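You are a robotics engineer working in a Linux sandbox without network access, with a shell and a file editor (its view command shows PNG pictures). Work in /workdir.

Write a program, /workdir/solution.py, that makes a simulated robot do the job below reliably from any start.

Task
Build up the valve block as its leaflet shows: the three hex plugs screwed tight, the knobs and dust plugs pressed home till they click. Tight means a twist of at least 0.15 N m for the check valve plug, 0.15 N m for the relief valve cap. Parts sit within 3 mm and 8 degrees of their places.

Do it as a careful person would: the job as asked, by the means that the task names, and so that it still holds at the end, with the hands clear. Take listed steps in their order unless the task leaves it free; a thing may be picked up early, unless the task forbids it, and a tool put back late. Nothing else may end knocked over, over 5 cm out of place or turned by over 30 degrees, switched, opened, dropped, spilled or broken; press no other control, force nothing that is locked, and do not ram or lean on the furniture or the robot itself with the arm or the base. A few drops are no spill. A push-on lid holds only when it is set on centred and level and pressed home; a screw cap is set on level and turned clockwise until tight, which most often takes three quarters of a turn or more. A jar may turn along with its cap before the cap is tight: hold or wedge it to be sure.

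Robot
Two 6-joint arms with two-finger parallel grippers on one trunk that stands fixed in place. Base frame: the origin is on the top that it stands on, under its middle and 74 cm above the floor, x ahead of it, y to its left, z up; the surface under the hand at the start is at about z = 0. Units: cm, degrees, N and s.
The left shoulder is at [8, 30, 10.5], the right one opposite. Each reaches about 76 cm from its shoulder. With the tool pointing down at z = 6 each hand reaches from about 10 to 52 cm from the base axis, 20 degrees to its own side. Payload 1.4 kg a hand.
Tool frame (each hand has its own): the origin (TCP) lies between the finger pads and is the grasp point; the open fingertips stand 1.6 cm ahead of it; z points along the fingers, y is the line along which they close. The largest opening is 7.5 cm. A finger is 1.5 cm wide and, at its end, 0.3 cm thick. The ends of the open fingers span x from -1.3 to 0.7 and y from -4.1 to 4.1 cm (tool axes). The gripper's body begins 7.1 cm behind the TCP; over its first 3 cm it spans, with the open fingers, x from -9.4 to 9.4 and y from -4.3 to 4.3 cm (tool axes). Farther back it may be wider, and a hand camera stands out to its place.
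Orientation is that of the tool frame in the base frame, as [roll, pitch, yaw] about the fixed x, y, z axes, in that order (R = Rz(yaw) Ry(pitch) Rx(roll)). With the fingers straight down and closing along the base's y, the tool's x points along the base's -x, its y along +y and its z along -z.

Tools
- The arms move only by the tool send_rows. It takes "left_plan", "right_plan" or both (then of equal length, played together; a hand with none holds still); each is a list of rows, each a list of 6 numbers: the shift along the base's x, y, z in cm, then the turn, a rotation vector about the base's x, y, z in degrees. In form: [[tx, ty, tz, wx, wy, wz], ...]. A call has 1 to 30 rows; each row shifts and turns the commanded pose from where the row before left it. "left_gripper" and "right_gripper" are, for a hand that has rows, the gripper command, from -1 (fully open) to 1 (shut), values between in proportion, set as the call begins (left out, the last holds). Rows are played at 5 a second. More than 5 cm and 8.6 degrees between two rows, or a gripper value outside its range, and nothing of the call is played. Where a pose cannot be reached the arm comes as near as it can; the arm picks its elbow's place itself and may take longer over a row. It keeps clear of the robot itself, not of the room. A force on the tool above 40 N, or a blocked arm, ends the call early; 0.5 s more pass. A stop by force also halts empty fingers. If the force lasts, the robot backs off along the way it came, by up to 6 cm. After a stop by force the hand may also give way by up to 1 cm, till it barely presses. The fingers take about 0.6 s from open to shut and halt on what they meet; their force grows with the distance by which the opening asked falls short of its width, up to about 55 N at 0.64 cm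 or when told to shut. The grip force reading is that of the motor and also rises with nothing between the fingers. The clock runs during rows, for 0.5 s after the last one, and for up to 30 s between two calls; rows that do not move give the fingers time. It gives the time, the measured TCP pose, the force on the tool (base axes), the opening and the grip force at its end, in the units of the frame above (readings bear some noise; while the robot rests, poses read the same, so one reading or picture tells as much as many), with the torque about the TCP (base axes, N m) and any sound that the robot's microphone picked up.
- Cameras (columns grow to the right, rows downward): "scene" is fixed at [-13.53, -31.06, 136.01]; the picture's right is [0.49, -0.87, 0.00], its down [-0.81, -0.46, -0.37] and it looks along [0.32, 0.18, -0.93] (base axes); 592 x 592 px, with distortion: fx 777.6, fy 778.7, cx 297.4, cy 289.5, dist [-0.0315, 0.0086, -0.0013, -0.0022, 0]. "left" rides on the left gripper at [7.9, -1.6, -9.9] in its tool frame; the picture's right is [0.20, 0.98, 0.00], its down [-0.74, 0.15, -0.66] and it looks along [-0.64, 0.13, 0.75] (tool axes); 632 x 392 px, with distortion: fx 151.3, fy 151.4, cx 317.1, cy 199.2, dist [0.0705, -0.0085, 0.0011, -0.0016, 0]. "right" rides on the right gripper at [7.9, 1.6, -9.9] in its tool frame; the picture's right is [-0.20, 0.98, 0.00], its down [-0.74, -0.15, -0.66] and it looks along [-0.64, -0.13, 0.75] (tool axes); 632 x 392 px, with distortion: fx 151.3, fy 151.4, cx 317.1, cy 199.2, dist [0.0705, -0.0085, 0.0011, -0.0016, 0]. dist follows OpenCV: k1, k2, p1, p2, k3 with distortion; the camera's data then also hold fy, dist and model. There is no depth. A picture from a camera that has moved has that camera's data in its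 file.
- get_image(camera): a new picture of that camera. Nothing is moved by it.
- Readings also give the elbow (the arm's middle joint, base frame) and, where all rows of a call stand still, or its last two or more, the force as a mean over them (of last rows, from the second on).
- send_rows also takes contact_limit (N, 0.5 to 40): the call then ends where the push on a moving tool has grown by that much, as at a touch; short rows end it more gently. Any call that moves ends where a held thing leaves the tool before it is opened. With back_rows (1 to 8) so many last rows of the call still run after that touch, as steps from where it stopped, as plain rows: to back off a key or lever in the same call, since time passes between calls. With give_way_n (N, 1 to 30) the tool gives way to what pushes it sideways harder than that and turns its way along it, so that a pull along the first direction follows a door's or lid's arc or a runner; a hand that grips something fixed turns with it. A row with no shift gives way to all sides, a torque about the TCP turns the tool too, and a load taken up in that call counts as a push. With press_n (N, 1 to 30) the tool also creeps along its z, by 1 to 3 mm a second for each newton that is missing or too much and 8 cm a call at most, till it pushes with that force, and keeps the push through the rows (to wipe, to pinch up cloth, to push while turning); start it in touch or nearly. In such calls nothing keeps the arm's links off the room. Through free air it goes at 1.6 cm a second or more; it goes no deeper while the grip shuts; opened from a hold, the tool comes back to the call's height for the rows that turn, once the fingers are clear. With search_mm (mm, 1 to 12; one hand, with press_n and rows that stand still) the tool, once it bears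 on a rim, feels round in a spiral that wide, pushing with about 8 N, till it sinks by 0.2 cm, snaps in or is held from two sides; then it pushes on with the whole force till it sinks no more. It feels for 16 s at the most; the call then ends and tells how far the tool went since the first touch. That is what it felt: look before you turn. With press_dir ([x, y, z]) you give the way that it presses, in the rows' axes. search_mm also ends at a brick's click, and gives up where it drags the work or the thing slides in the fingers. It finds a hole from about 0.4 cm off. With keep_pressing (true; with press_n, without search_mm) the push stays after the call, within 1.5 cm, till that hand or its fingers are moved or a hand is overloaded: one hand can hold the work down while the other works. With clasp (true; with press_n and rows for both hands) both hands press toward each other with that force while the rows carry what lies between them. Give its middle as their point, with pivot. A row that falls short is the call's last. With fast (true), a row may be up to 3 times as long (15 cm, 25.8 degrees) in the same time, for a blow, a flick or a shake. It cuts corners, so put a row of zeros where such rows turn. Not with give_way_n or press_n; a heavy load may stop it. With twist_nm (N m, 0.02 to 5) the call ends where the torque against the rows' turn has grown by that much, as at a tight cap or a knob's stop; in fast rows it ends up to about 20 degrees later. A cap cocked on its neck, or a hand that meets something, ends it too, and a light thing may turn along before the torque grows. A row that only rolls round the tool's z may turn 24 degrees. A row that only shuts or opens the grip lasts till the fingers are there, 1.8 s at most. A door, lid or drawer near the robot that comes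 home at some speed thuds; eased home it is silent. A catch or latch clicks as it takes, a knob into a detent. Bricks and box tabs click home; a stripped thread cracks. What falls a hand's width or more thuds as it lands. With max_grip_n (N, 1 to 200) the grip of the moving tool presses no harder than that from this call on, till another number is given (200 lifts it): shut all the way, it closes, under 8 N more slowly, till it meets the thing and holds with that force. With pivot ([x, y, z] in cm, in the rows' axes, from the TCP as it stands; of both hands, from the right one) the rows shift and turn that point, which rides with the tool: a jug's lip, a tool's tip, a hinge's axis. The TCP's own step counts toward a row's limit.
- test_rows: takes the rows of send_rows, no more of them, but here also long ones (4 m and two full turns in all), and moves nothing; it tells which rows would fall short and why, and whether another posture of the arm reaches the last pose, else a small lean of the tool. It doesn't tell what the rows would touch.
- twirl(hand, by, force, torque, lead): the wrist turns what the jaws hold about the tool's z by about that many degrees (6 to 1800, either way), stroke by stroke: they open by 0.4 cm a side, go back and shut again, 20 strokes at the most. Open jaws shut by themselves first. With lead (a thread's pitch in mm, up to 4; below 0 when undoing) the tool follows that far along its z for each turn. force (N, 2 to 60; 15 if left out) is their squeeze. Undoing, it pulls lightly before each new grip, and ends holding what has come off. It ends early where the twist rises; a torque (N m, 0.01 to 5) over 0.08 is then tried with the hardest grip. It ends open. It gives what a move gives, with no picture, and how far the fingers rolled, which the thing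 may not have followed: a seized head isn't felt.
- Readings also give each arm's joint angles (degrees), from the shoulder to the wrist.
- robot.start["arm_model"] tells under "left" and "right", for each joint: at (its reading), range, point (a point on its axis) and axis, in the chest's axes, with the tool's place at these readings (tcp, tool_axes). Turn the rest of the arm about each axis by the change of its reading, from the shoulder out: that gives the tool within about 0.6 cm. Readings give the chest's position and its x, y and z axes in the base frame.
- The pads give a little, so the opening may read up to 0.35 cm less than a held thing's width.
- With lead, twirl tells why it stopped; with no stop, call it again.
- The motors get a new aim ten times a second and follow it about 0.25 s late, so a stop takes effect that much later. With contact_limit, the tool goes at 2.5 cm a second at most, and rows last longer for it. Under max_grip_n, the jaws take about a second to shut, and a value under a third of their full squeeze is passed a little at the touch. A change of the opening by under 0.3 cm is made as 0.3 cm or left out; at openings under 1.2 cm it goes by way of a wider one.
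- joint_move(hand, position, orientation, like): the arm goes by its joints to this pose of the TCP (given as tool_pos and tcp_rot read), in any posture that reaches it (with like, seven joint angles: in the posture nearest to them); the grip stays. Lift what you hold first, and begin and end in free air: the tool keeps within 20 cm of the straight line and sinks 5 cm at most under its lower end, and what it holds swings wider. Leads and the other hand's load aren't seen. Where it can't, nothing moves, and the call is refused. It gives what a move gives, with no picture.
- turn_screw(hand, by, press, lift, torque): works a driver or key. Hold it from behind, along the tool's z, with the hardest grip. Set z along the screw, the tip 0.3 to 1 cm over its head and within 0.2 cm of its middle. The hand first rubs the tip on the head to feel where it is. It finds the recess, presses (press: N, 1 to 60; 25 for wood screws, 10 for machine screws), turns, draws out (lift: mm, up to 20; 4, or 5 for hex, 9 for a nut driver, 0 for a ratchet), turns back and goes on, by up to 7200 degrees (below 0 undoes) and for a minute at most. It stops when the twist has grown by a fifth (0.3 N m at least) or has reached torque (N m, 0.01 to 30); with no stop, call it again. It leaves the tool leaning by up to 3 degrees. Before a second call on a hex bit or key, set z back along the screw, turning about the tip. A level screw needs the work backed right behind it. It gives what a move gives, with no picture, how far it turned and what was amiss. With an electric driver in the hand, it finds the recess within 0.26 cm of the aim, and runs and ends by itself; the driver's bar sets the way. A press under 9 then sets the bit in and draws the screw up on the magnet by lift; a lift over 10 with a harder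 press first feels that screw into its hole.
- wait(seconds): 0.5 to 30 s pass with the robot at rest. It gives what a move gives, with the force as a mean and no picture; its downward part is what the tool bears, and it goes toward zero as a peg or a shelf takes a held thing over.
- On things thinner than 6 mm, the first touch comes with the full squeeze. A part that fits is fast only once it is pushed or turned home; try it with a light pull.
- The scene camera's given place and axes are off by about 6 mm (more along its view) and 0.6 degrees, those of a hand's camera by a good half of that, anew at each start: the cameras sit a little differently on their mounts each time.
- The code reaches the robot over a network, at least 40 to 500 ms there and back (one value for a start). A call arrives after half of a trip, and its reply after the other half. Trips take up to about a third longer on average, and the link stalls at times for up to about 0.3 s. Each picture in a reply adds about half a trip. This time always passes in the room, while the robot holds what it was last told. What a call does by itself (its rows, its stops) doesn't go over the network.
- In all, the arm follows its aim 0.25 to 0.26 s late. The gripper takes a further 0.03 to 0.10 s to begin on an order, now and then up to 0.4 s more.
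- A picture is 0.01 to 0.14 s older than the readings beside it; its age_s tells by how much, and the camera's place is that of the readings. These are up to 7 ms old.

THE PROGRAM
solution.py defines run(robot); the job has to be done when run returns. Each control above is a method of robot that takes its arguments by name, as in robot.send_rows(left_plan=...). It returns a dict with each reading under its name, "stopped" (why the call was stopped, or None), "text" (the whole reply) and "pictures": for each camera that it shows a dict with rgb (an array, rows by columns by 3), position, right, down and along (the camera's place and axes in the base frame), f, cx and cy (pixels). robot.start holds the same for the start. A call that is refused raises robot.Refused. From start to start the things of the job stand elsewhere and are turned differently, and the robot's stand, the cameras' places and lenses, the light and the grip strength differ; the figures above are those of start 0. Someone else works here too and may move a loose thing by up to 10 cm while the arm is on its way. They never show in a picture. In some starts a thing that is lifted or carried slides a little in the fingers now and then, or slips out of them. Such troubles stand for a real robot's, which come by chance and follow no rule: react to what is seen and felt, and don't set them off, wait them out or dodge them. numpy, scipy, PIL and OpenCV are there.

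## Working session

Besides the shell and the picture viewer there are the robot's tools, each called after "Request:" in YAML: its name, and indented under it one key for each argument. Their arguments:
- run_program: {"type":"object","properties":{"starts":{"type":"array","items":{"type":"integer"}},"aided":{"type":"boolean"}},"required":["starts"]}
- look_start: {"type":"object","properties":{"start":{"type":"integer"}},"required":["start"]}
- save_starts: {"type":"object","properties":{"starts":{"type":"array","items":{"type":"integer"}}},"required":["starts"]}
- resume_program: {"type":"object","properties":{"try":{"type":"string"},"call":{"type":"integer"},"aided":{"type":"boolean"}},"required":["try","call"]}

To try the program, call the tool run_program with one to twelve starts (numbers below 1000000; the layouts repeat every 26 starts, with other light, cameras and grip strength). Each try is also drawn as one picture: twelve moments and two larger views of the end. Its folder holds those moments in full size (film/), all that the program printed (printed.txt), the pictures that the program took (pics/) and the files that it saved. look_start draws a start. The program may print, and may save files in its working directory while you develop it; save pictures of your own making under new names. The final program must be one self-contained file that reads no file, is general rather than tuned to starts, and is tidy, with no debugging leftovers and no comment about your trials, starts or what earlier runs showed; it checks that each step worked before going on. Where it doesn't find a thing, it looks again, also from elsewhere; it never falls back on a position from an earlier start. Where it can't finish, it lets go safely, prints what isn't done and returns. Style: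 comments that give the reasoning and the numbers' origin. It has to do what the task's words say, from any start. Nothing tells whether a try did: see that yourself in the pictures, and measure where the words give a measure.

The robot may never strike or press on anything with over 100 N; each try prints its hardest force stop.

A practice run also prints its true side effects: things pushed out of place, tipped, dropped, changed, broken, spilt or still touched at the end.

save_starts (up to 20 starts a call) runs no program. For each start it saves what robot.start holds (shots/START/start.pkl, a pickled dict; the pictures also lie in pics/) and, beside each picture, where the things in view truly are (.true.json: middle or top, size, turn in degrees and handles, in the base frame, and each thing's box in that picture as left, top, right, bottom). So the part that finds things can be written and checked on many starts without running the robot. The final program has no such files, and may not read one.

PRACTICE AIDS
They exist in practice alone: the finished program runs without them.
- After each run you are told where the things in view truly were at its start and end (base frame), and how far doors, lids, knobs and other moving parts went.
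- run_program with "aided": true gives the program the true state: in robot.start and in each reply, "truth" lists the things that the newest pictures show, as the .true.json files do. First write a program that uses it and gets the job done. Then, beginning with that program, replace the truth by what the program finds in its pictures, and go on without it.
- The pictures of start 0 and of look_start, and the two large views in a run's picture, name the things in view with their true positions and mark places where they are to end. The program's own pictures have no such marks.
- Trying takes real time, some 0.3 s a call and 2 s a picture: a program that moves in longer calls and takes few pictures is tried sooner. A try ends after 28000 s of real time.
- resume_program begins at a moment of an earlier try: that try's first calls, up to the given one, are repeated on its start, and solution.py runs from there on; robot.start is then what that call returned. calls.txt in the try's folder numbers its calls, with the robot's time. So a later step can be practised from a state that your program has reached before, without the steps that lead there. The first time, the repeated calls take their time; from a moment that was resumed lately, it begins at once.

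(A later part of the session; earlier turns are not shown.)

Request:
run_program:
  starts: [312,313,314,315,316,317,318,319,320,321]

```text
start 312: the program ran to its end; ended at 1972 s after 966 calls; force stops 0; side effects: none; picture: runs/039_start312/film.png
truly, at the start (base frame, cm): steel ball middle [47.6, 26.6, 1.0], turned 126.0 degrees; check spring middle [39.7, 36.6, 1.0], turned -165.0 degrees; check valve o-ring middle [22.3, 32.2, 2.9], turned -90.0 degrees; return spring middle [32.5, 8.5, 1.1], turned 88.0 degrees; valve spool middle [39.7, 26.0, 4.5], turned -90.0 degrees; steel ball middle [33.1, -23.4, 2.8], turned 1.0 degrees; check spring middle [18.4, 4.3, 1.0], turned 58.0 degrees; check valve o-ring middle [22.3, -32.6, 2.9], turned -90.0 degrees; return spring middle [32.0, -41.7, 1.1], turned 22.0 degrees; valve spool middle [39.7, -26.4, 4.5], turned -90.0 degrees; relief poppet middle [26.7, 19.3, 2.7], turned -86.0 degrees; relief spring middle [18.0, 34.5, 1.4], turned -23.0 degrees; relief valve o-ring middle [33.9, -32.6, 2.9], turned -90.0 degrees; check valve plug middle [20.4, 25.1, 3.2], turned -30.0 degrees; spool knob middle [37.7, 14.0, 1.3], turned -94.0 degrees; dust plug middle [30.5, 36.5, 1.2], turned -164.0 degrees
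truly, at the end (base frame, cm): valve spool middle [28.7, 3.1, 6.7], turned -120.0 degrees; valve spool middle [28.7, -3.5, 6.7], turned 0.0 degrees; check valve plug middle [23.6, 6.4, 6.6], turned -81.0 degrees; spool knob middle [28.7, 3.1, 10.7], turned -113.0 degrees; dust plug middle [28.7, 9.3, 6.7], turned 65.0 degrees; check valve plug middle [23.6, -6.8, 6.6], turned -70.0 degrees; spool knob middle [28.7, -3.5, 10.7], turned 141.0 degrees; dust plug middle [28.7, -9.7, 6.7], turned -58.0 degrees; relief valve cap middle [23.6, -0.2, 6.8], turned 124.0 degrees; plain bush middle [24.2, 43.3, 2.6], turned -90.0 degrees; valve parts board middle [31.1, -26.7, 1.5], turned -89.0 degrees; plain bush middle [24.2, 49.5, 2.6], turned -90.0 degrees; blind bush middle [30.4, 43.3, 1.6], turned -90.0 degrees; flanged bush middle [30.4, 49.5, 1.6], turned -90.0 degrees; shaft cap middle [36.4, 43.3, 2.5], turned -90.0 degrees; dowel pin middle [24.2, 55.7, 3.0], turned -90.0 degrees
The valve block is built up.

start 313: the program ran to its end; ended at 2215 s after 1145 calls; force stops 0; side effects: none; picture: runs/039_start313/film.png
truly, at the start (base frame, cm): steel ball middle [33.0, 6.2, 1.0], turned -57.0 degrees; check spring middle [40.2, 19.7, 1.0], turned -162.0 degrees; check valve o-ring middle [22.3, 37.2, 2.9], turned -90.0 degrees; return spring middle [48.5, 28.2, 1.1], turned -3.0 degrees; valve spool middle [39.7, 31.0, 4.5], turned -90.0 degrees; steel ball middle [21.5, 18.3, 1.0], turned -49.0 degrees; check spring middle [39.0, -27.1, 2.8], turned 141.0 degrees; check valve o-ring middle [21.6, -27.4, 2.9], turned -84.0 degrees; valve spool middle [38.3, -19.3, 4.5], turned -84.0 degrees; relief poppet middle [40.5, -0.9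, 0.9], turned -11.0 degrees; relief spring middle [44.5, 40.7, 1.0], turned -85.0 degrees; relief valve o-ring middle [33.2, -26.1, 2.9], turned -84.0 degrees; check valve plug middle [13.0, -2.2, 1.4], turned -8.0 degrees; spool knob middle [40.0, 15.3, 1.3], turned -89.0 degrees; dust plug middle [13.4, 31.3, 1.2], turned -163.0 degrees; check valve plug middle [18.9, -21.1, 3.2], turned 63.0 degrees
truly, at the end (base frame, cm): valve spool middle [28.7, 8.1, 6.7], turned 148.0 degrees; valve spool middle [28.7, 1.5, 6.7], turned -52.0 degrees; check valve plug middle [23.6, 11.4, 6.6], turned 8.0 degrees; spool knob middle [28.7, 8.1, 10.7], turned -113.0 degrees; dust plug middle [28.7, 14.3, 6.7], turned 78.0 degrees; check valve plug middle [23.6, -1.8, 6.6], turned 107.0 degrees; spool knob middle [28.7, 1.5, 10.7], turned -180.0 degrees; dust plug middle [28.7, -4.7, 6.7], turned -149.0 degrees; relief valve cap middle [23.6, 4.8, 6.8], turned 128.0 degrees; plain bush middle [24.2, 48.3, 2.6], turned -90.0 degrees; blind bush middle [30.4, 48.3, 1.6], turned -90.0 degrees; valve parts board middle [29.6, -20.2, 1.5], turned -83.0 degrees; valve parts board middle [31.0, 30.9, 1.5], turned -91.0 degrees; plain bush middle [24.2, 54.5, 2.6], turned -90.0 degrees; shaft cap middle [36.4, 48.3, 2.5], turned -90.0 degrees; chain sprocket middle [42.6, 48.7, 2.4], turned -90.0 degrees
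Setback with the valve spool: the valve spool has left the fingers.
Setback with the valve spool: the valve spool has left the fingers.
The valve block is built up.

start 314: the program ran to its end; ended at 4795 s after 1894 calls; force stops 0; side effects: none; picture: runs/039_start314/film.png
truly, at the start (base frame, cm): steel ball middle [12.7, -1.1, 1.0], turned 154.0 degrees; check spring middle [34.9, 9.2, 1.0], turned 122.0 degrees; return spring middle [18.5, 34.5, 1.1], turned 127.0 degrees; valve spool middle [39.2, 21.5, 4.5], turned -89.0 degrees; steel ball middle [20.6, -20.4, 1.0], turned 38.0 degrees; check spring middle [40.4, -36.7, 2.8], turned -136.0 degrees; check valve o-ring middle [22.3, -37.6, 2.9], turned -90.0 degrees; return spring middle [34.4, 1.6, 1.1], turned 64.0 degrees; valve spool middle [39.7, -31.4, 4.5], turned -90.0 degrees; relief poppet middle [41.2, 6.7, 0.9], turned -168.0 degrees; relief spring middle [46.0, 23.4, 1.4], turned -88.0 degrees; relief valve o-ring middle [33.9, -37.6, 2.9], turned -90.0 degrees; check valve plug middle [12.4, 13.4, 1.4], turned -30.0 degrees; spool knob middle [35.1, 31.9, 1.3], turned -13.0 degrees; dust plug middle [16.8, 1.9, 1.2], turned -179.0 degrees; check valve plug middle [12.8, -16.3, 1.4], turned -39.0 degrees
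truly, at the end (base frame, cm): valve spool middle [28.7, -1.9, 6.7], turned -129.0 degrees; valve spool middle [28.7, -8.5, 6.7], turned -48.0 degrees; check valve plug middle [23.6, 1.4, 6.6], turned -16.0 degrees; spool knob middle [28.6, -14.7, 7.5], turned -129.0 degrees; dust plug middle [16.8, 1.9, 1.2], turned -179.0 degrees; check valve plug middle [23.6, -11.8, 6.6], turned -25.0 degrees; spool knob middle [28.7, -1.9, 10.7], turned -56.0 degrees; dust plug middle [45.6, -40.8, 1.2], turned 92.0 degrees; relief valve cap middle [23.6, -5.2, 6.8], turned 171.0 degrees; plain bush middle [24.2, 38.3, 2.6], turned -90.0 degrees; dowel pin middle [24.2, 50.7, 3.0], turned -90.0 degrees; valve parts board middle [31.3, -31.4, 1.5], turned -89.0 degrees; shaft cap middle [36.4, 38.3, 2.5], turned -90.0 degrees; pump parts board middle [33.5, 47.6, 1.5], turned -90.0 degrees; dowel pin middle [24.2, 56.9, 3.0], turned -90.0 degrees; thick washer middle [30.4, 56.9, 2.9], turned -90.0 degrees
Setback with the relief valve o-ring: the fingers shut to 0.0 cm, which is no relief valve o-ring.
Setback with the spool knob: no spool knob could be taken.
Setback with the spool knob: no spool knob could be taken.
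Setback with the spool knob: no spool knob could be taken.
Setback with the spool knob: no spool knob could be taken.
Setback with the spool knob: no spool knob could be taken.
Setback with the spool knob: no spool knob could be taken.
Setback with the spool knob: no spool knob could be taken.
Setback with the spool knob: no spool knob could be taken.
Setback with the spool knob: no spool knob could be taken.
Setback with the spool knob: the spool knob does not go in.
Stopped, as the spool knob does not go in. Not built in: spool knob, red dust plug, blue dust plug.

start 315: the program ran to its end; ended at 1921 s after 935 calls; force stops 0; side effects: none; picture: runs/039_start315/film.png
truly, at the start (base frame, cm): steel ball middle [33.1, 29.5, 2.8], turned 54.0 degrees; check spring middle [13.4, 30.5, 1.0], turned -95.0 degrees; check valve o-ring middle [20.8, 30.7, 2.9], turned -84.0 degrees; return spring middle [41.0, 12.7, 1.1], turned 79.0 degrees; valve spool middle [38.7, 26.5, 4.5], turned -84.0 degrees; steel ball middle [48.9, -26.3, 1.0], turned -39.0 degrees; check spring middle [40.7, -38.2, 1.0], turned -169.0 degrees; check valve o-ring middle [19.1, -31.6, 2.9], turned -93.0 degrees; return spring middle [33.6, 6.7, 1.1], turned -5.0 degrees; valve spool middle [36.8, -26.4, 4.5], turned -93.0 degrees; relief poppet middle [25.7, 22.5, 2.7], turned 32.0 degrees; relief spring middle [47.1, 27.1, 1.4], turned -50.0 degrees; relief valve o-ring middle [30.7, -32.3, 2.9], turned -93.0 degrees; check valve plug middle [34.5, -12.4, 1.4], turned 74.0 degrees; spool knob middle [32.1, 24.3, 3.1], turned 170.0 degrees; check valve plug middle [24.3, -40.5, 1.4], turned -85.0 degrees
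truly, at the end (base frame, cm): valve spool middle [28.7, 3.1, 6.7], turned -134.0 degrees; valve spool middle [28.7, -3.5, 6.7], turned -52.0 degrees; check valve plug middle [23.6, 6.4, 6.6], turned 90.0 degrees; spool knob middle [28.7, 3.1, 10.7], turned -130.0 degrees; dust plug middle [28.7, 9.3, 6.7], turned 90.0 degrees; check valve plug middle [23.6, -6.8, 6.6], turned -34.0 degrees; spool knob middle [28.7, -3.5, 10.7], turned -176.0 degrees; dust plug middle [28.7, -9.7, 6.7], turned -142.0 degrees; relief valve cap middle [23.6, -0.2, 6.8], turned -99.0 degrees; plain bush middle [24.2, 43.3, 2.6], turned -90.0 degrees; valve parts board middle [28.1, -26.4, 1.5], turned -92.0 degrees; plain bush middle [24.2, 49.5, 2.6], turned -90.0 degrees; blind bush middle [30.4, 43.3, 1.6], turned -90.0 degrees; flanged bush middle [30.4, 49.5, 1.6], turned -90.0 degrees; shaft cap middle [36.4, 43.3, 2.5], turned -90.0 degrees; dowel pin middle [24.2, 55.7, 3.0], turned -90.0 degrees
The valve block is built up.

start 316: the program ran to its end; ended at 4814 s after 2137 calls; force stops 0; side effects: none; picture: runs/039_start316/film.png
truly, at the start (base frame, cm): steel ball middle [17.2, -8.9, 1.0], turned -122.0 degrees; check spring middle [15.7, -20.7, 1.0], turned -62.0 degrees; check valve o-ring middle [22.3, 2.2, 2.9], turned -90.0 degrees; return spring middle [18.2, -33.6, 1.1], turned -79.0 degrees; valve spool middle [39.7, -4.0, 4.5], turned -90.0 degrees; steel ball middle [46.9, -61.9, 1.0], turned -157.0 degrees; check spring middle [15.4, -47.4, 1.0], turned -9.0 degrees; check valve o-ring middle [22.3, -62.6, 2.9], turned -90.0 degrees; return spring middle [18.1, -61.3, 1.1], turned -88.0 degrees; valve spool middle [39.7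, -56.4, 4.5], turned -90.0 degrees; relief poppet middle [17.7, -4.4, 0.9], turned 70.0 degrees; relief spring middle [33.3, -16.4, 1.4], turned 11.0 degrees; relief valve o-ring middle [33.9, -62.6, 2.9], turned -90.0 degrees; check valve plug middle [48.2, -1.2, 1.4], turned 49.0 degrees; spool knob middle [44.6, 5.0, 1.4], turned -75.0 degrees; dust plug middle [16.5, -39.1, 1.2], turned 170.0 degrees
truly, at the end (base frame, cm): valve spool middle [28.7, -26.9, 6.7], turned -52.0 degrees; valve spool middle [36.3, -29.3, 0.8], turned 175.0 degrees; check valve plug middle [23.6, -23.6, 6.6], turned 12.0 degrees; spool knob middle [30.2, -40.7, 7.8], turned -110.0 degrees; dust plug middle [16.5, -39.1, 1.2], turned 170.0 degrees; check valve plug middle [23.6, -36.8, 6.6], turned 91.0 degrees; spool knob middle [28.7, -26.9, 10.7], turned 10.0 degrees; dust plug middle [40.3, -30.8, 1.2], turned -108.0 degrees; relief valve cap middle [23.6, -30.2, 6.8], turned 74.0 degrees; dowel pin middle [24.2, 31.9, 3.0], turned -90.0 degrees; thick washer middle [30.4, 31.9, 2.9], turned -90.0 degrees; pump base middle [25.5, 48.8, 4.0], turned -90.0 degrees; dowel pin middle [24.2, 25.7, 3.0], turned -90.0 degrees; thick washer middle [30.4, 25.7, 2.9], turned -90.0 degrees; knurled nut middle [36.6, 31.9, 2.6], turned -90.0 degrees; plain bush middle [24.2, 19.5, 2.6], turned -90.0 degrees
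Setback with the spool knob: the spool knob does not go in.
Setback with the spool knob: the fingers shut to 0.03 cm, which is no spool knob.
Setback with the spool knob: the spool knob did not click.
Setback with the spool knob: no spool knob could be taken.
Setback with the spool knob: no spool knob could be taken.
Setback with the spool knob: no spool knob could be taken.
Setback with the spool knob: no spool knob could be taken.
Setback with the spool knob: no spool knob could be taken.
Setback with the spool knob: no spool knob could be taken.
Setback with the spool knob: no spool knob could be taken.
Setback with the spool knob: no spool knob could be taken.
Setback with the spool knob: no spool knob could be taken.
Stopped, as no spool knob could be taken. Not built in: spool knob, red dust plug, blue dust plug.

start 317: the program ran to its end; ended at 5270 s after 1990 calls; force stops 0; side effects: none; picture: runs/039_start317/film.png
truly, at the start (base frame, cm): steel ball middle [36.4, 8.6, 1.0], turned 161.0 degrees; check spring middle [16.4, 12.6, 1.0], turned -54.0 degrees; check valve o-ring middle [22.3, 32.2, 2.9], turned -90.0 degrees; return spring middle [33.0, 6.7, 1.1], turned -12.0 degrees; valve spool middle [39.7, 26.0, 4.5], turned -90.0 degrees; steel ball middle [17.9, -22.9, 1.0], turned 175.0 degrees; check spring middle [32.0, -38.3, 1.0], turned -39.0 degrees; check valve o-ring middle [22.3, -32.6, 2.9], turned -90.0 degrees; return spring middle [18.2, -12.3, 1.1], turned 66.0 degrees; valve spool middle [39.7, -26.4, 4.5], turned -90.0 degrees; relief poppet middle [40.1, 1.8, 0.9], turned 73.0 degrees; relief spring middle [43.6, 23.2, 1.4], turned -85.0 degrees; relief valve o-ring middle [33.9, -32.6, 2.9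], turned -90.0 degrees; check valve plug middle [14.6, 33.5, 1.4], turned -161.0 degrees; spool knob middle [46.1, 6.9, 1.3], turned 83.0 degrees; dust plug middle [11.9, 10.0, 1.2], turned -127.0 degrees
truly, at the end (base frame, cm): valve spool middle [28.7, 3.1, 6.7], turned -130.0 degrees; valve spool middle [28.7, -3.5, 6.7], turned -111.0 degrees; check valve plug middle [23.6, 6.4, 6.6], turned 69.0 degrees; spool knob middle [28.8, -9.7, 7.6], turned 23.0 degrees; dust plug middle [11.9, 10.0, 1.2], turned -127.0 degrees; check valve plug middle [23.6, -6.8, 6.6], turned 172.0 degrees; spool knob middle [28.7, 3.1, 10.7], turned 33.0 degrees; dust plug middle [40.0, -4.5, 1.2], turned -5.0 degrees; relief valve cap middle [23.6, -0.2, 6.8], turned -102.0 degrees; plain bush middle [24.2, 43.3, 2.6], turned -90.0 degrees; blind bush middle [30.4, 43.3, 1.6], turned -90.0 degrees; plain bush middle [24.2, 49.5, 2.6], turned -90.0 degrees; valve parts board middle [31.0, -26.5, 1.5], turned -90.0 degrees; shaft cap middle [36.4, 43.3, 2.5], turned -90.0 degrees; flanged bush middle [30.4, 49.5, 1.6], turned -90.0 degrees; shaft seal middle [36.6, 49.5, 2.2], turned -90.0 degrees
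Setback with the spool knob: no spool knob could be taken.
Setback with the spool knob: no spool knob could be taken.
Setback with the spool knob: no spool knob could be taken.
Setback with the spool knob: no spool knob could be taken.
Setback with the spool knob: no spool knob could be taken.
Setback with the spool knob: no spool knob could be taken.
Setback with the spool knob: no spool knob could be taken.
Setback with the spool knob: the spool knob did not click.
Setback with the spool knob: no spool knob could be taken.
Setback with the spool knob: no spool knob could be taken.
Stopped, as no spool knob could be taken. Not built in: spool knob, red dust plug, blue dust plug.

start 318: the program ran to its end; ended at 2218 s after 1027 calls; force stops 0; side effects: none; picture: runs/039_start318/film.png
truly, at the start (base frame, cm): steel ball middle [33.6, -8.6, 1.0], turned 49.0 degrees; check spring middle [18.9, 10.4, 1.0], turned 11.0 degrees; check valve o-ring middle [21.9, 34.3, 2.9], turned -90.0 degrees; return spring middle [29.7, 12.7, 1.1], turned -169.0 degrees; valve spool middle [39.3, 28.1, 4.5], turned -90.0 degrees; steel ball middle [33.7, -40.1, 1.0], turned 63.0 degrees; check spring middle [32.4, -1.9, 1.0], turned 81.0 degrees; check valve o-ring middle [23.0, -32.9, 2.9], turned -91.0 degrees; return spring middle [23.9, -22.2, 2.9], turned 146.0 degrees; valve spool middle [40.6, -27.1, 4.5], turned -91.0 degrees; relief poppet middle [35.8, 32.8, 2.7], turned 16.0 degrees; relief spring middle [16.1, 28.2, 1.4], turned -64.0 degrees; relief valve o-ring middle [34.6, -33.2, 2.9], turned -91.0 degrees; check valve plug middle [41.1, 1.8, 1.4], turned -155.0 degrees; spool knob middle [34.2, 22.5, 3.1], turned -122.0 degrees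; dust plug middle [41.7, -6.3, 1.2], turned -112.0 degrees
truly, at the end (base frame, cm): valve spool middle [28.7, 3.1, 6.7], turned 147.0 degrees; valve spool middle [28.7, -3.5, 6.7], turned -52.0 degrees; check valve plug middle [23.6, -6.8, 6.6], turned 159.0 degrees; spool knob middle [28.7, 3.1, 10.7], turned -93.0 degrees; dust plug middle [28.7, 9.3, 6.7], turned -93.0 degrees; check valve plug middle [23.6, 6.4, 6.6], turned -51.0 degrees; spool knob middle [28.7, -3.5, 10.7], turned -52.0 degrees; dust plug middle [28.7, -9.7, 6.7], turned -32.0 degrees; relief valve cap middle [23.6, -0.2, 6.8], turned 120.0 degrees; plain bush middle [24.2, 43.3, 2.6], turned -90.0 degrees; plain bush middle [24.2, 49.5, 2.6], turned -90.0 degrees; blind bush middle [30.4, 43.3, 1.6], turned -90.0 degrees; valve parts board middle [32.4, -26.8, 1.5], turned -91.0 degrees; shaft cap middle [36.4, 43.3, 2.5], turned -90.0 degrees; valve parts board middle [30.5, 28.2, 1.5], turned -90.0 degrees; shaft seal middle [36.6, 49.5, 2.2], turned -90.0 degrees
The valve block is built up.

start 319: the program ran to its end; ended at 1986 s after 953 calls; force stops 0; side effects: none; picture: runs/039_start319/film.png
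truly, at the start (base frame, cm): steel ball middle [43.7, 37.2, 1.0], turned -122.0 degrees; check spring middle [38.6, 39.1, 2.8], turned -60.0 degrees; check valve o-ring middle [22.3, 37.2, 2.9], turned -90.0 degrees; return spring middle [29.0, 20.8, 1.1], turned 96.0 degrees; valve spool middle [39.7, 31.0, 4.5], turned -90.0 degrees; steel ball middle [17.3, 3.5, 1.0], turned -5.0 degrees; check spring middle [16.5, -6.1, 1.0], turned 67.0 degrees; check valve o-ring middle [22.3, -27.6, 2.9], turned -90.0 degrees; return spring middle [38.9, -3.4, 1.1], turned 109.0 degrees; valve spool middle [39.7, -21.4, 4.5], turned -90.0 degrees; relief poppet middle [31.3, 41.8, 0.9], turned -176.0 degrees; relief spring middle [21.9, 19.3, 1.4], turned -138.0 degrees; relief valve o-ring middle [33.9, -27.6, 2.9], turned -90.0 degrees; check valve plug middle [16.6, 31.9, 1.4], turned 6.0 degrees; spool knob middle [33.4, 32.8, 3.1], turned -169.0 degrees; dust plug middle [36.0, 6.2, 1.2], turned 48.0 degrees
truly, at the end (base frame, cm): check spring middle [23.6, 11.5, 4.1], turned -120.0 degrees; check valve o-ring middle [23.3, 36.8, 2.7], turned -121.0 degrees; return spring middle [29.0, 20.8, 1.1], turned 96.0 degrees; valve spool middle [39.7, 31.0, 4.5], turned -90.0 degrees; steel ball middle [23.7, -1.8, 2.5], turned 72.0 degrees; check spring middle [23.7, -1.9, 4.1], turned 55.0 degrees; check valve o-ring middle [23.7, 11.4, 6.3], turned -1.0 degrees; return spring middle [38.9, -3.4, 1.1], turned 109.0 degrees; valve spool middle [39.7, -21.3, 4.5], turned -89.0 degrees; relief poppet middle [23.5, 4.8, 1.5], turned 42.0 degrees; relief spring middle [23.6, 4.9, 3.8], turned 165.0 degrees; relief valve o-ring middle [23.6, 4.8, 6.2], turned -44.0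 degrees; check valve plug middle [16.6, 31.9, 1.4], turned 6.0 degrees; spool knob middle [33.4, 32.8, 3.1], turned -169.0 degrees; dust plug middle [36.0, 6.2, 1.2], turned 48.0 degrees; check valve plug middle [16.4, -20.0, 1.4], turned 124.0 degrees
Setback with the check valve o-ring: the check valve o-ring is no longer there.
Setback with the check valve o-ring: the check valve o-ring is no longer there.
Setback with the check valve o-ring: the check valve o-ring is no longer there.
Setback with the check valve o-ring: the check valve o-ring is no longer there.
Setback with the check valve o-ring: something keeps the fingers from the check valve o-ring.
Setback with the check valve o-ring: the check valve o-ring is no longer there.
Setback with the check valve o-ring: the check valve o-ring is no longer there.
Setback with the check valve o-ring: the fingers shut to 0.0 cm, which is no check valve o-ring.
Setback with the check valve o-ring: the check valve o-ring is no longer there.
Setback with the check valve o-ring: the check valve o-ring is no longer there.
Setback with the check valve o-ring: something keeps the fingers from the check valve o-ring.
Setback with the check valve o-ring: the check valve o-ring is no longer there.
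Setback with the check valve o-ring: something keeps the fingers from the check valve o-ring.
Setback with the check valve o-ring: something keeps the fingers from the check valve o-ring.
Setback with the check valve o-ring: the check valve o-ring is no longer there.
Setback with the check valve o-ring: something keeps the fingers from the check valve o-ring.
Setback with the check valve o-ring: something keeps the fingers from the check valve o-ring.
Setback with the check valve o-ring: something keeps the fingers from the check valve o-ring.
Stopped, as something keeps the fingers from the check valve o-ring. Not built in: check valve o-ring, relief valve cap, check valve plug, check valve plug, return spring, return spring, valve spool, valve spool, spool knob, spool knob, red dust plug, blue dust plug.

start 320: the program ran to its end; ended at 4513 s after 1831 calls; force stops 0; side effects: none; picture: runs/039_start320/film.png
truly, at the start (base frame, cm): steel ball middle [36.7, -8.9, 1.0], turned -7.0 degrees; check spring middle [12.9, 18.6, 1.0], turned 158.0 degrees; check valve o-ring middle [22.3, 22.2, 2.9], turned -90.0 degrees; return spring middle [39.1, 20.7, 2.9], turned 142.0 degrees; valve spool middle [39.7, 16.0, 4.5], turned -90.0 degrees; steel ball middle [45.3, -38.6, 1.0], turned -113.0 degrees; check spring middle [41.3, -16.6, 1.0], turned -25.0 degrees; check valve o-ring middle [22.5, -41.7, 2.9], turned -91.0 degrees; valve spool middle [40.0, -35.6, 4.5], turned -91.0 degrees; relief poppet middle [22.1, 15.6, 2.7], turned -131.0 degrees; relief spring middle [35.5, 3.8, 1.0], turned -22.0 degrees; relief valve o-ring middle [34.1, -41.8, 2.9], turned -91.0 degrees; check valve plug middle [14.7, 9.6, 1.4], turned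 68.0 degrees; spool knob middle [45.1, 16.2, 1.3], turned 83.0 degrees; dust plug middle [50.3, 18.8, 1.2], turned 36.0 degrees; check valve plug middle [17.9, -8.5, 1.4], turned -42.0 degrees
truly, at the end (base frame, cm): valve spool middle [28.7, -6.9, 6.7], turned -134.0 degrees; valve spool middle [28.7, -13.5, 6.7], turned -40.0 degrees; check valve plug middle [23.6, -3.6, 6.6], turned 95.0 degrees; spool knob middle [28.7, -6.9, 10.7], turned 14.0 degrees; dust plug middle [28.7, -0.7, 6.7], turned -4.0 degrees; check valve plug middle [23.6, -16.8, 6.6], turned -138.0 degrees; spool knob middle [28.7, -13.5, 10.7], turned -170.0 degrees; dust plug middle [28.7, -19.7, 6.7], turned 140.0 degrees; relief valve cap middle [23.6, -10.2, 6.8], turned -20.0 degrees; plain bush middle [24.2, 39.5, 2.6], turned -90.0 degrees; plain bush middle [24.2, 33.3, 2.6], turned -90.0 degrees; thick washer middle [30.4, 45.7, 2.9], turned -90.0 degrees; flanged bush middle [30.4, 39.5, 1.6], turned -90.0 degrees; blind bush middle [30.4, 33.3, 1.6], turned -90.0 degrees; valve parts board middle [31.7, -35.3, 1.5], turned -90.0 degrees; pump parts board middle [33.5, 42.6, 1.5], turned -90.0 degrees
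Setback with the spool knob: the spool knob does not go in.
Setback with the spool knob: no spool knob could be taken.
Setback with the spool knob: no spool knob could be taken.
Setback with the spool knob: no spool knob could be taken.
Setback with the spool knob: no spool knob could be taken.
Setback with the spool knob: no spool knob could be taken.
Setback with the spool knob: no spool knob could be taken.
The valve block is built up.

start 321: the program ran to its end; ended at 2319 s after 1009 calls; force stops 0; side effects: none; picture: runs/039_start321/film.png
truly, at the start (base frame, cm): steel ball middle [34.9, 14.1, 2.8], turned -154.0 degrees; check spring middle [18.7, -4.2, 1.0], turned -144.0 degrees; check valve o-ring middle [20.6, 23.7, 2.9], turned -89.0 degrees; return spring middle [32.7, 28.8, 0.7], turned -169.0 degrees; valve spool middle [38.1, 18.0, 4.5], turned -89.0 degrees; steel ball middle [40.0, -17.0, 1.0], turned -101.0 degrees; check spring middle [23.0, -28.1, 1.0], turned 132.0 degrees; check valve o-ring middle [22.4, -44.8, 2.9], turned -92.0 degrees; return spring middle [38.8, -33.8, 2.9], turned 106.0 degrees; valve spool middle [40.0, -39.1, 4.5], turned -92.0 degrees; relief poppet middle [13.7, 2.2, 0.9], turned 158.0 degrees; relief spring middle [15.0, 18.2, 1.0], turned -88.0 degrees; relief valve o-ring middle [34.0, -45.1, 2.9], turned -92.0 degrees; check valve plug middle [24.2, 3.7, 2.2], turned -167.0 degrees; spool knob middle [34.1, 4.6, 1.3], turned 25.0 degrees; dust plug middle [13.9, -9.1, 1.2], turned -151.0 degrees
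truly, at the end (base frame, cm): valve spool middle [28.7, -6.9, 6.7], turned -129.0 degrees; valve spool middle [28.7, -13.5, 6.7], turned -42.0 degrees; check valve plug middle [23.6, -3.6, 6.6], turned -180.0 degrees; spool knob middle [28.7, -6.9, 10.7], turned -35.0 degrees; dust plug middle [28.7, -0.7, 6.7], turned -172.0 degrees; check valve plug middle [23.6, -16.8, 6.6], turned -172.0 degrees; spool knob middle [28.7, -13.5, 10.7], turned -43.0 degrees; dust plug middle [28.7, -19.7, 6.7], turned -162.0 degrees; relief valve cap middle [23.6, -10.2, 6.8], turned 52.0 degrees; plain bush middle [24.2, 39.5, 2.6], turned -90.0 degrees; dowel pin middle [24.2, 45.7, 3.0], turned -90.0 degrees; plain bush middle [24.2, 33.3, 2.6], turned -90.0 degrees; flanged bush middle [30.4, 39.5, 1.6], turned -90.0 degrees; pump parts board middle [33.5, 42.6, 1.5], turned -90.0 degrees; valve parts board middle [31.5, -38.9, 1.5], turned -91.0 degrees; chain sprocket middle [42.6, 33.7, 2.4], turned -90.0 degrees
The valve block is built up.
```

```bash
cd /workdir; ls runs/039_start314 runs/039_start314/film; ls runs/039_start314/pics | wc -l; ls runs/039_start314/pics | tail -4; cat runs/039_start314/pics/$(ls runs/039_start314/pics | grep json | tail -1); diff <(sed -n '/^class Patch/,/^def square/p' runs/038_start27/solution.py 2>/dev/null) <(sed -n '/^class Patch/,/^def square/p' solution.py) | head -60
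```

```text
runs/039_start314:
calls.txt
film
film.png
pics
printed.txt
solution.py

runs/039_start314/film:
00_0s.png
01_89s.png
02_222s.png
03_439s.png
04_833s.png
05_1139s.png
06_1736s.png
07_2372s.png
08_3076s.png
09_3592s.png
10_4196s.png
11_4795s.png
1038
997_right.json
997_right.png
999_right.json
999_right.png
{"position": [33.2, -46.06, 24.39], "right": [-0.3008, 0.9524, -0.0495], "down": [0.6502, 0.2429, 0.7199], "along": [0.6977, 0.1844, -0.6923], "f": 151.3, "cx": 317.1, "cy": 199.2, "fy": 151.4, "dist": [0.0705, -0.0085, 0.0011, -0.0016, 0], "model": "radial", "age_s": 0.018}4c4,5
<     A part scores by its colour inside its silhouette and by edges along its outlines.
---
>     A part scores by its colour inside its silhouette and by edges along its outlines. Against
>     the block, which is grey itself, steel has only its edges and black only its darkness.
10,11c11,12
<     def __init__(self, view, centre, half, step):
<         self.view, self.step = view, step
---
>     def __init__(self, view, centre, half, step, on_block=False):
>         self.view, self.step, self.on_block = view, step, on_block
68c69
<             facets = np.stack([points[:-1], beside[:-1], beside[1:], points[1:]], 2).reshape(-1, 4, 3)
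---
>             facets = np.vstack(np.stack([points[:-1], beside[:-1], beside[1:], points[1:]], 2))
88c89,90
<             share = (self.cut(colour_map(self.view, kind.colour)) - kind.faint) * self.known
---
>             colour = "rubber" if self.on_block and kind is KNOB else kind.colour
>             share = (self.cut(colour_map(self.view, colour)) - kind.faint) * self.known
107c109
<         coloured = self.gleam(part) if kind.colour == "steel" else drawing
---
>         coloured = self.gleam(part) * (not self.on_block) if kind.colour == "steel" else drawing
```

View /workdir/runs/039_start314/film.png

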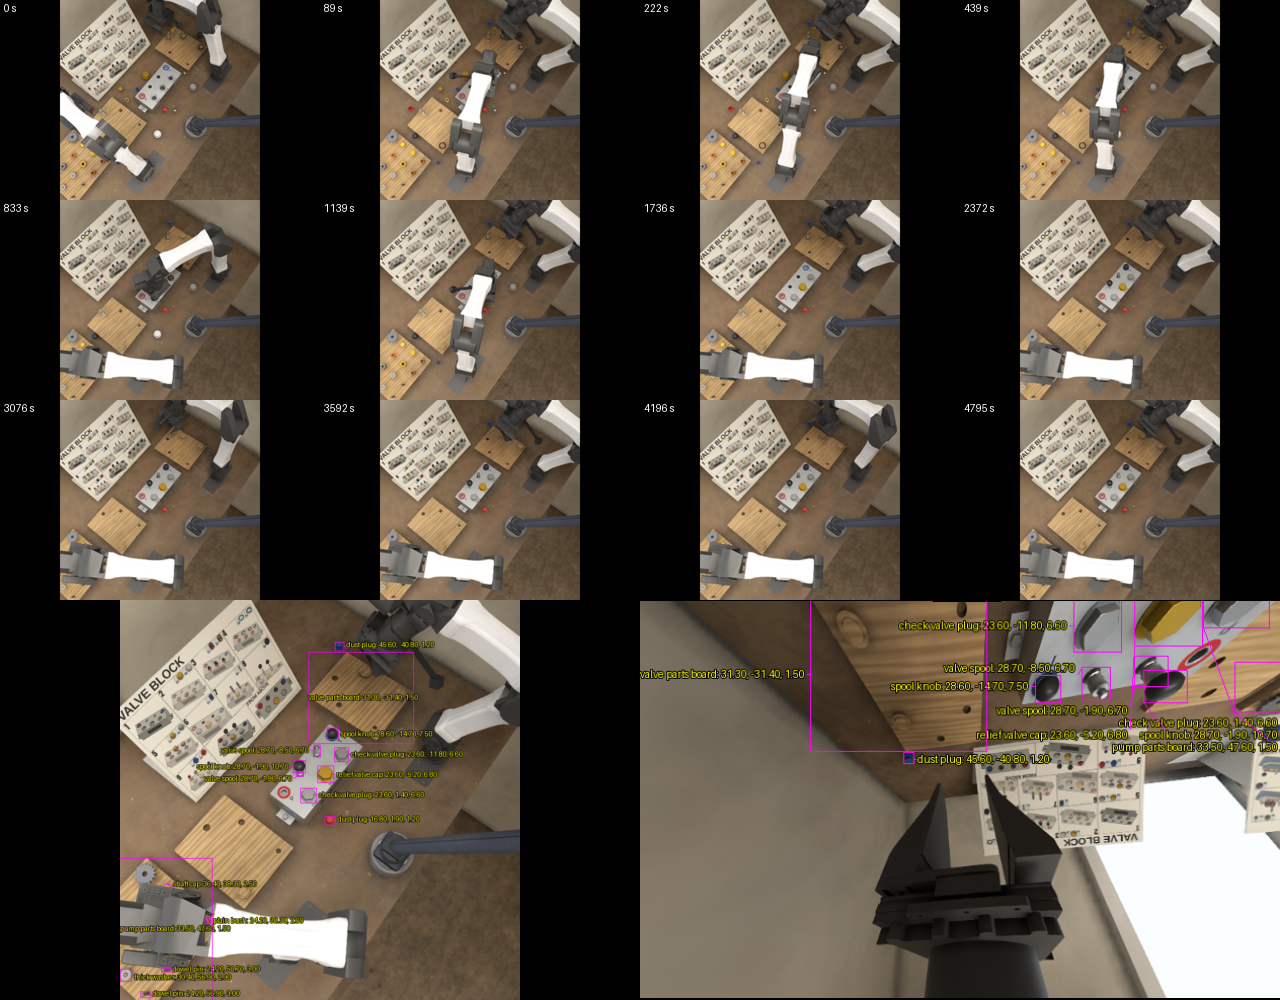

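```bash
cd /workdir/dev; export OMP_NUM_THREADS=1; grep -n "recheck.*knob.* 7\.[0-9]*\]" ../runs/03[678]_start*/notes.txt | cut -c1-220 | head -60
```

```text
../runs/036_start212/notes.txt:277:[894 p121 1797s]   recheck <spool knob [ 28.85 -39.47   7.42] t110 g2.0 m2.00> pic121 -> <spool knob [ 28.35 -39.95   7.42] t110 g1.7 m0.35> | truth-belief [0.35 0.25 0.08] tilt 84 DOUB
../runs/036_start212/notes.txt:281:[899 p123 1811s]   recheck <spool knob [ 28.35 -39.95   7.42] t110 g1.7 m0.35> pic121 pic122 pic123 -> <spool knob [ 28.39 -39.87   7.42] t110 g2.0 m0.39> | truth-belief [0.31 0.17 0.08
../runs/036_start212/notes.txt:284:[901 p124 1816s]   recheck <spool knob [ 28.39 -39.87   7.42] t110 g2.0 m0.39> pic124 -> <spool knob [ 28.43 -39.99   7.42] t110 g2.2 m0.44> | truth-belief [0.27 0.29 0.08] tilt 84 DOUB
../runs/036_start212/notes.txt:291:[927 p128 1863s]   recheck <spool knob [ 28.88 -20.65   7.61] t23 g2.0 m2.00> pic128 -> <spool knob [ 28.77 -21.1    7.61] t23 g2.7 m0.52> | truth-belief [-0.07  0.4  -0.11] tilt 112 DO
../runs/036_start212/notes.txt:295:[931 p130 1873s]   recheck <spool knob [ 28.77 -21.1    7.61] t23 g2.7 m0.52> pic128 pic129 pic130 -> <spool knob [ 28.78 -20.71   7.42] t111 g2.5 m0.49> | truth-belief [-0.08  0.01  0.
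../runs/036_start212/notes.txt:298:[934 p131 1879s]   recheck <spool knob [ 28.78 -20.71   7.42] t111 g2.5 m0.49> pic131 -> <spool knob [ 29.06 -20.61   7.42] t110 g2.6 m0.51> | truth-belief [-0.36 -0.09  0.08] tilt 112
../runs/036_start212/notes.txt:305:[957 p135 1920s]   recheck <spool knob [ 28.9  -20.63   7.61] t20 g2.0 m2.00> pic135 -> <spool knob [ 28.9  -20.81   7.61] t20 g3.5 m0.67> | truth-belief [-0.2   0.01 -0.01] tilt 22 DOU
../runs/036_start212/notes.txt:309:[961 p137 1929s]   recheck <spool knob [ 28.9  -20.81   7.61] t20 g3.5 m0.67> pic135 pic136 pic137 -> <spool knob [ 28.89 -20.79   7.61] t20 g2.9 m0.55> | truth-belief [-0.19 -0.01 -0.0
../runs/036_start212/notes.txt:312:[963 p138 1935s]   recheck <spool knob [ 28.89 -20.79   7.61] t20 g2.9 m0.55> pic138 -> <spool knob [ 28.86 -20.86   7.61] t20 g3.5 m0.67> | truth-belief [-0.16  0.06 -0.01] tilt 22 DOU
../runs/036_start216/notes.txt:356:[1094 p140 2320s]   recheck <spool knob [ 28.8  -19.55   7.37] t134 g2.0 m2.00> pic140 -> <spool knob [ 28.87 -20.29   7.37] t134 g2.4 m0.46> | None DOUBT
../runs/036_start216/notes.txt:360:[1098 p142 2331s]   recheck <spool knob [ 28.87 -20.29   7.37] t134 g2.4 m0.46> pic140 pic141 pic142 -> <spool knob [ 28.83 -20.15   7.37] t134 g2.5 m0.49> | None DOUBT
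../runs/036_start216/notes.txt:363:[1100 p143 2338s]   recheck <spool knob [ 28.83 -20.15   7.37] t134 g2.5 m0.49> pic143 -> <spool knob [ 28.83 -20.22   7.37] t134 g2.9 m0.56> | None DOUBT
../runs/036_start216/notes.txt:370:[1122 p147 2381s]   recheck <spool knob [ 28.8  -19.55   7.58] t45 g2.0 m2.00> pic147 -> <spool knob [ 28.74 -19.69   7.58] t45 g2.9 m0.56> | None DOUBT
../runs/036_start216/notes.txt:374:[1126 p149 2391s]   recheck <spool knob [ 28.74 -19.69   7.58] t45 g2.9 m0.56> pic147 pic148 pic149 -> <spool knob [ 28.74 -19.69   7.58] t45 g2.5 m0.49> | None DOUBT
../runs/036_start216/notes.txt:377:[1128 p150 2397s]   recheck <spool knob [ 28.74 -19.69   7.58] t45 g2.5 m0.49> pic150 -> <spool knob [ 28.74 -19.73   7.58] t45 g2.9 m0.55> | None DOUBT
../runs/036_start216/notes.txt:418:[1245 p161 2606s]   recheck <spool knob [28.92 -0.61  7.37] t133 g2.0 m2.00> pic161 -> <spool knob [28.72 -0.68  7.37] t133 g5.1 m0.97> | truth-belief [-0.02 -6.22  3.33] tilt 0 DOUBT
../runs/036_start216/notes.txt:422:[1250 p163 2620s]   recheck <spool knob [28.72 -0.68  7.37] t133 g5.1 m0.97> pic161 pic162 pic163 -> <spool knob [28.72 -0.68  7.37] t133 g2.9 m0.62> | truth-belief [-0.02 -6.22  3.33] 
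../runs/036_start216/notes.txt:425:[1253 p164 2629s]   recheck <spool knob [28.72 -0.68  7.37] t133 g2.9 m0.62> pic164 -> <spool knob [28.68 -0.68  7.37] t133 g5.1 m0.96> | truth-belief [ 0.02 -6.22  3.33] tilt 0 DOUBT
../runs/036_start216/notes.txt:432:[1277 p168 2676s]   recheck <spool knob [28.85 -0.77  7.56] t55 g2.0 m2.00> pic168 -> <spool knob [28.82 -0.63  7.56] t55 g3.5 m0.67> | truth-belief [-0.12 -6.27  3.14] tilt 0 DOUBT
../runs/036_start216/notes.txt:436:[1281 p170 2689s]   recheck <spool knob [28.82 -0.63  7.56] t55 g3.5 m0.67> pic168 pic169 pic170 -> <spool knob [28.81 -0.62  7.56] t55 g3.0 m0.58> | truth-belief [-0.11 -6.28  3.14] ti
../runs/036_start216/notes.txt:439:[1283 p171 2693s]   recheck <spool knob [28.81 -0.62  7.56] t55 g3.0 m0.58> pic171 -> <spool knob [28.87 -0.51  7.56] t55 g3.6 m0.70> | truth-belief [-0.17 -6.39  3.14] tilt 0 DOUBT
../runs/036_start216/notes.txt:481:[1439 p200 3013s]   recheck <spool knob [ 28.84 -19.54   7.37] t134 g2.0 m2.00> pic200 -> <spool knob [ 28.97 -20.21   7.37] t134 g1.4 m0.27> | None DOUBT
../runs/036_start216/notes.txt:485:[1443 p202 3023s]   recheck <spool knob [ 28.97 -20.21   7.37] t134 g1.4 m0.27> pic200 pic201 pic202 -> <spool knob [ 28.96 -20.14   7.37] t134 g2.1 m0.40> | None DOUBT
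../runs/036_start216/notes.txt:488:[1445 p203 3031s]   recheck <spool knob [ 28.96 -20.14   7.37] t134 g2.1 m0.40> pic203 -> <spool knob [ 28.96 -20.21   7.37] t134 g2.1 m0.41> | None DOUBT
../runs/036_start216/notes.txt:495:[1468 p207 3076s]   recheck <spool knob [ 28.87 -19.54   7.57] t49 g2.0 m2.00> pic207 -> <spool knob [ 28.74 -19.64   7.57] t49 g3.3 m0.64> | None DOUBT
../runs/036_start216/notes.txt:499:[1472 p209 3088s]   recheck <spool knob [ 28.74 -19.64   7.57] t49 g3.3 m0.64> pic207 pic208 pic209 -> <spool knob [ 28.77 -19.62   7.57] t49 g2.3 m0.44> | None DOUBT
../runs/036_start216/notes.txt:502:[1474 p210 3092s]   recheck <spool knob [ 28.77 -19.62   7.57] t49 g2.3 m0.44> pic210 -> <spool knob [ 28.77 -19.75   7.57] t49 g3.2 m0.62> | None DOUBT
../runs/036_start216/notes.txt:543:[1588 p221 3299s]   recheck <spool knob [28.92 -0.61  7.37] t133 g2.0 m2.00> pic221 -> <spool knob [28.7  -0.68  7.37] t133 g5.1 m0.95> | truth-belief [ 0.   -6.22  3.33] tilt 0 DOUBT
../runs/036_start216/notes.txt:547:[1594 p223 3318s]   recheck <spool knob [28.7  -0.68  7.37] t133 g5.1 m0.95> pic221 pic222 pic223 -> <spool knob [28.7  -0.68  7.37] t133 g3.0 m0.58> | truth-belief [ 0.   -6.22  3.33] 
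../runs/036_start216/notes.txt:550:[1596 p224 3326s]   recheck <spool knob [28.7  -0.68  7.37] t133 g3.0 m0.58> pic224 -> <spool knob [28.7  -0.64  7.37] t133 g5.0 m0.94> | truth-belief [ 0.   -6.26  3.33] tilt 0 DOUBT
../runs/036_start216/notes.txt:557:[1616 p228 3368s]   recheck <spool knob [28.85 -0.77  7.56] t55 g2.0 m2.00> pic228 -> <spool knob [28.85 -0.7   7.56] t55 g3.4 m0.67> | truth-belief [-0.15 -6.2   3.14] tilt 0 DOUBT
../runs/036_start216/notes.txt:561:[1620 p230 3378s]   recheck <spool knob [28.85 -0.7   7.56] t55 g3.4 m0.67> pic228 pic229 pic230 -> <spool knob [28.83 -0.7   7.56] t55 g2.9 m0.56> | truth-belief [-0.13 -6.2   3.14] ti
../runs/036_start216/notes.txt:564:[1623 p231 3387s]   recheck <spool knob [28.83 -0.7   7.56] t55 g2.9 m0.56> pic231 -> <spool knob [28.79 -0.61  7.56] t55 g3.5 m0.68> | truth-belief [-0.09 -6.29  3.14] tilt 0 DOUBT
../runs/036_start216/notes.txt:605:[1740 p242 3600s]   recheck <spool knob [28.93 -0.61  7.37] t133 g2.0 m2.00> pic242 -> <spool knob [28.73 -0.61  7.37] t133 g5.2 m0.98> | truth-belief [-0.03 -6.29  3.33] tilt 0 DOUBT
../runs/036_start216/notes.txt:609:[1746 p244 3619s]   recheck <spool knob [28.73 -0.61  7.37] t133 g5.2 m0.98> pic242 pic243 pic244 -> <spool knob [28.7  -0.61  7.37] t133 g3.1 m0.61> | truth-belief [ 0.   -6.29  3.33] 
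../runs/036_start216/notes.txt:612:[1748 p245 3626s]   recheck <spool knob [28.7  -0.61  7.37] t133 g3.1 m0.61> pic245 -> <spool knob [28.59 -0.57  7.37] t133 g5.1 m0.97> | truth-belief [ 0.11 -6.33  3.33] tilt 0 DOUBT
../runs/036_start216/notes.txt:619:[1767 p249 3666s]   recheck <spool knob [28.85 -0.77  7.56] t55 g2.0 m2.00> pic249 -> <spool knob [28.74 -0.66  7.56] t55 g3.4 m0.66> | truth-belief [-0.04 -6.24  3.14] tilt 0 DOUBT
../runs/036_start216/notes.txt:623:[1771 p251 3679s]   recheck <spool knob [28.74 -0.66  7.56] t55 g3.4 m0.66> pic249 pic250 pic251 -> <spool knob [28.77 -0.67  7.56] t55 g2.6 m0.51> | truth-belief [-0.07 -6.23  3.14] ti
../runs/036_start216/notes.txt:626:[1773 p252 3684s]   recheck <spool knob [28.77 -0.67  7.56] t55 g2.6 m0.51> pic252 -> <spool knob [28.77 -0.54  7.56] t55 g3.4 m0.66> | truth-belief [-0.07 -6.36  3.14] tilt 0 DOUBT
../runs/036_start216/notes.txt:668:[1938 p281 4015s]   recheck <spool knob [28.92 -0.61  7.37] t133 g2.0 m2.00> pic281 -> <spool knob [28.59 -0.61  7.37] t133 g5.0 m0.95> | truth-belief [ 0.11 -6.29  3.33] tilt 0 DOUBT
../runs/036_start216/notes.txt:672:[1944 p283 4033s]   recheck <spool knob [28.59 -0.61  7.37] t133 g5.0 m0.95> pic281 pic282 pic283 -> <spool knob [28.62 -0.6   7.37] t133 g2.7 m0.58> | truth-belief [ 0.08 -6.3   3.33] 
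../runs/036_start216/notes.txt:675:[1946 p284 4040s]   recheck <spool knob [28.62 -0.6   7.37] t133 g2.7 m0.58> pic284 -> <spool knob [28.62 -0.6   7.37] t133 g4.9 m0.94> | truth-belief [ 0.08 -6.3   3.33] tilt 0 DOUBT
../runs/036_start216/notes.txt:682:[1964 p288 4080s]   recheck <spool knob [28.81 -0.77  7.56] t55 g2.0 m2.00> pic288 -> <spool knob [28.94 -0.64  7.56] t55 g3.4 m0.66> | truth-belief [-0.24 -6.26  3.14] tilt 0 DOUBT
../runs/036_start216/notes.txt:686:[1968 p290 4091s]   recheck <spool knob [28.94 -0.64  7.56] t55 g3.4 m0.66> pic288 pic289 pic290 -> <spool knob [28.93 -0.66  7.56] t55 g2.8 m0.53> | truth-belief [-0.23 -6.24  3.14] ti
../runs/036_start216/notes.txt:689:[1970 p291 4096s]   recheck <spool knob [28.93 -0.66  7.56] t55 g2.8 m0.53> pic291 -> <spool knob [28.93 -0.6   7.56] t55 g3.5 m0.69> | truth-belief [-0.23 -6.3   3.14] tilt 0 DOUBT
../runs/036_start216/notes.txt:730:[2090 p302 4311s]   recheck <spool knob [28.93 -0.61  7.37] t133 g2.0 m2.00> pic302 -> <spool knob [28.62 -0.61  7.37] t133 g5.1 m0.97> | truth-belief [ 0.08 -6.29  3.33] tilt 0 DOUBT
../runs/036_start216/notes.txt:734:[2096 p304 4330s]   recheck <spool knob [28.62 -0.61  7.37] t133 g5.1 m0.97> pic302 pic303 pic304 -> <spool knob [28.63 -0.61  7.37] t133 g3.2 m0.62> | truth-belief [ 0.07 -6.29  3.33] 
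../runs/036_start216/notes.txt:737:[2098 p305 4338s]   recheck <spool knob [28.63 -0.61  7.37] t133 g3.2 m0.62> pic305 -> <spool knob [28.63 -0.54  7.37] t133 g5.1 m0.97> | truth-belief [ 0.07 -6.36  3.33] tilt 0 DOUBT
../runs/036_start216/notes.txt:744:[2118 p309 4379s]   recheck <spool knob [28.89 -0.75  7.56] t55 g2.0 m2.00> pic309 -> <spool knob [28.71 -0.62  7.56] t55 g3.4 m0.65> | truth-belief [-0.01 -6.28  3.14] tilt 0 DOUBT
../runs/036_start216/notes.txt:748:[2122 p311 4390s]   recheck <spool knob [28.71 -0.62  7.56] t55 g3.4 m0.65> pic309 pic310 pic311 -> <spool knob [28.73 -0.62  7.56] t55 g3.5 m0.67> | truth-belief [-0.03 -6.28  3.14] ti
../runs/036_start216/notes.txt:751:[2124 p312 4395s]   recheck <spool knob [28.73 -0.62  7.56] t55 g3.5 m0.67> pic312 -> <spool knob [28.59 -0.55  7.56] t55 g3.4 m0.66> | truth-belief [ 0.11 -6.35  3.14] tilt 0 DOUBT
../runs/036_start216/notes.txt:799:[2245 p323 4626s]   recheck <spool knob [ 28.91 -19.55   7.37] t133 g2.0 m2.00> pic323 -> <spool knob [ 28.71 -20.12   7.37] t133 g1.7 m0.33> | None DOUBT
../runs/036_start216/notes.txt:803:[2250 p325 4641s]   recheck <spool knob [ 28.71 -20.12   7.37] t133 g1.7 m0.33> pic323 pic324 pic325 -> <spool knob [ 28.74 -20.1    7.37] t133 g2.7 m0.51> | None DOUBT
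../runs/036_start216/notes.txt:806:[2252 p326 4648s]   recheck <spool knob [ 28.74 -20.1    7.37] t133 g2.7 m0.51> pic326 -> <spool knob [ 28.74 -19.74   7.37] t133 g2.6 m0.49> | None DOUBT
../runs/036_start216/notes.txt:813:[2270 p330 4684s]   recheck <spool knob [28.94 -0.56  7.51] t76 g2.0 m2.00> pic330 -> <spool knob [28.67 -0.63  7.51] t76 g4.9 m0.94> | truth-belief [ 0.03 -6.27  3.19] tilt 0 DOUBT
../runs/036_start216/notes.txt:817:[2275 p332 4698s]   recheck <spool knob [28.67 -0.63  7.51] t76 g4.9 m0.94> pic330 pic331 pic332 -> <spool knob [28.69 -0.63  7.51] t76 g3.5 m0.68> | truth-belief [ 0.01 -6.27  3.19] ti
../runs/036_start216/notes.txt:820:[2278 p333 4707s]   recheck <spool knob [28.69 -0.63  7.51] t76 g3.5 m0.68> pic333 -> <spool knob [28.65 -0.63  7.51] t76 g4.9 m0.94> | truth-belief [ 0.05 -6.27  3.19] tilt 0 DOUBT
../runs/036_start216/notes.txt:862:[2434 p360 5025s]   recheck <spool knob [ 28.96 -19.68   7.37] t133 g2.0 m2.00> pic360 -> <spool knob [ 28.63 -19.55   7.37] t133 g4.6 m0.87> | None DOUBT
../runs/036_start216/notes.txt:866:[2438 p362 5035s]   recheck <spool knob [ 28.63 -19.55   7.37] t133 g4.6 m0.87> pic360 pic361 pic362 -> <spool knob [ 28.63 -19.55   7.37] t133 g2.6 m0.53> | None DOUBT
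../runs/036_start216/notes.txt:869:[2440 p363 5042s]   recheck <spool knob [ 28.63 -19.55   7.37] t133 g2.6 m0.53> pic363 -> <spool knob [ 28.63 -19.55   7.37] t133 g4.6 m0.86> | None DOUBT
```

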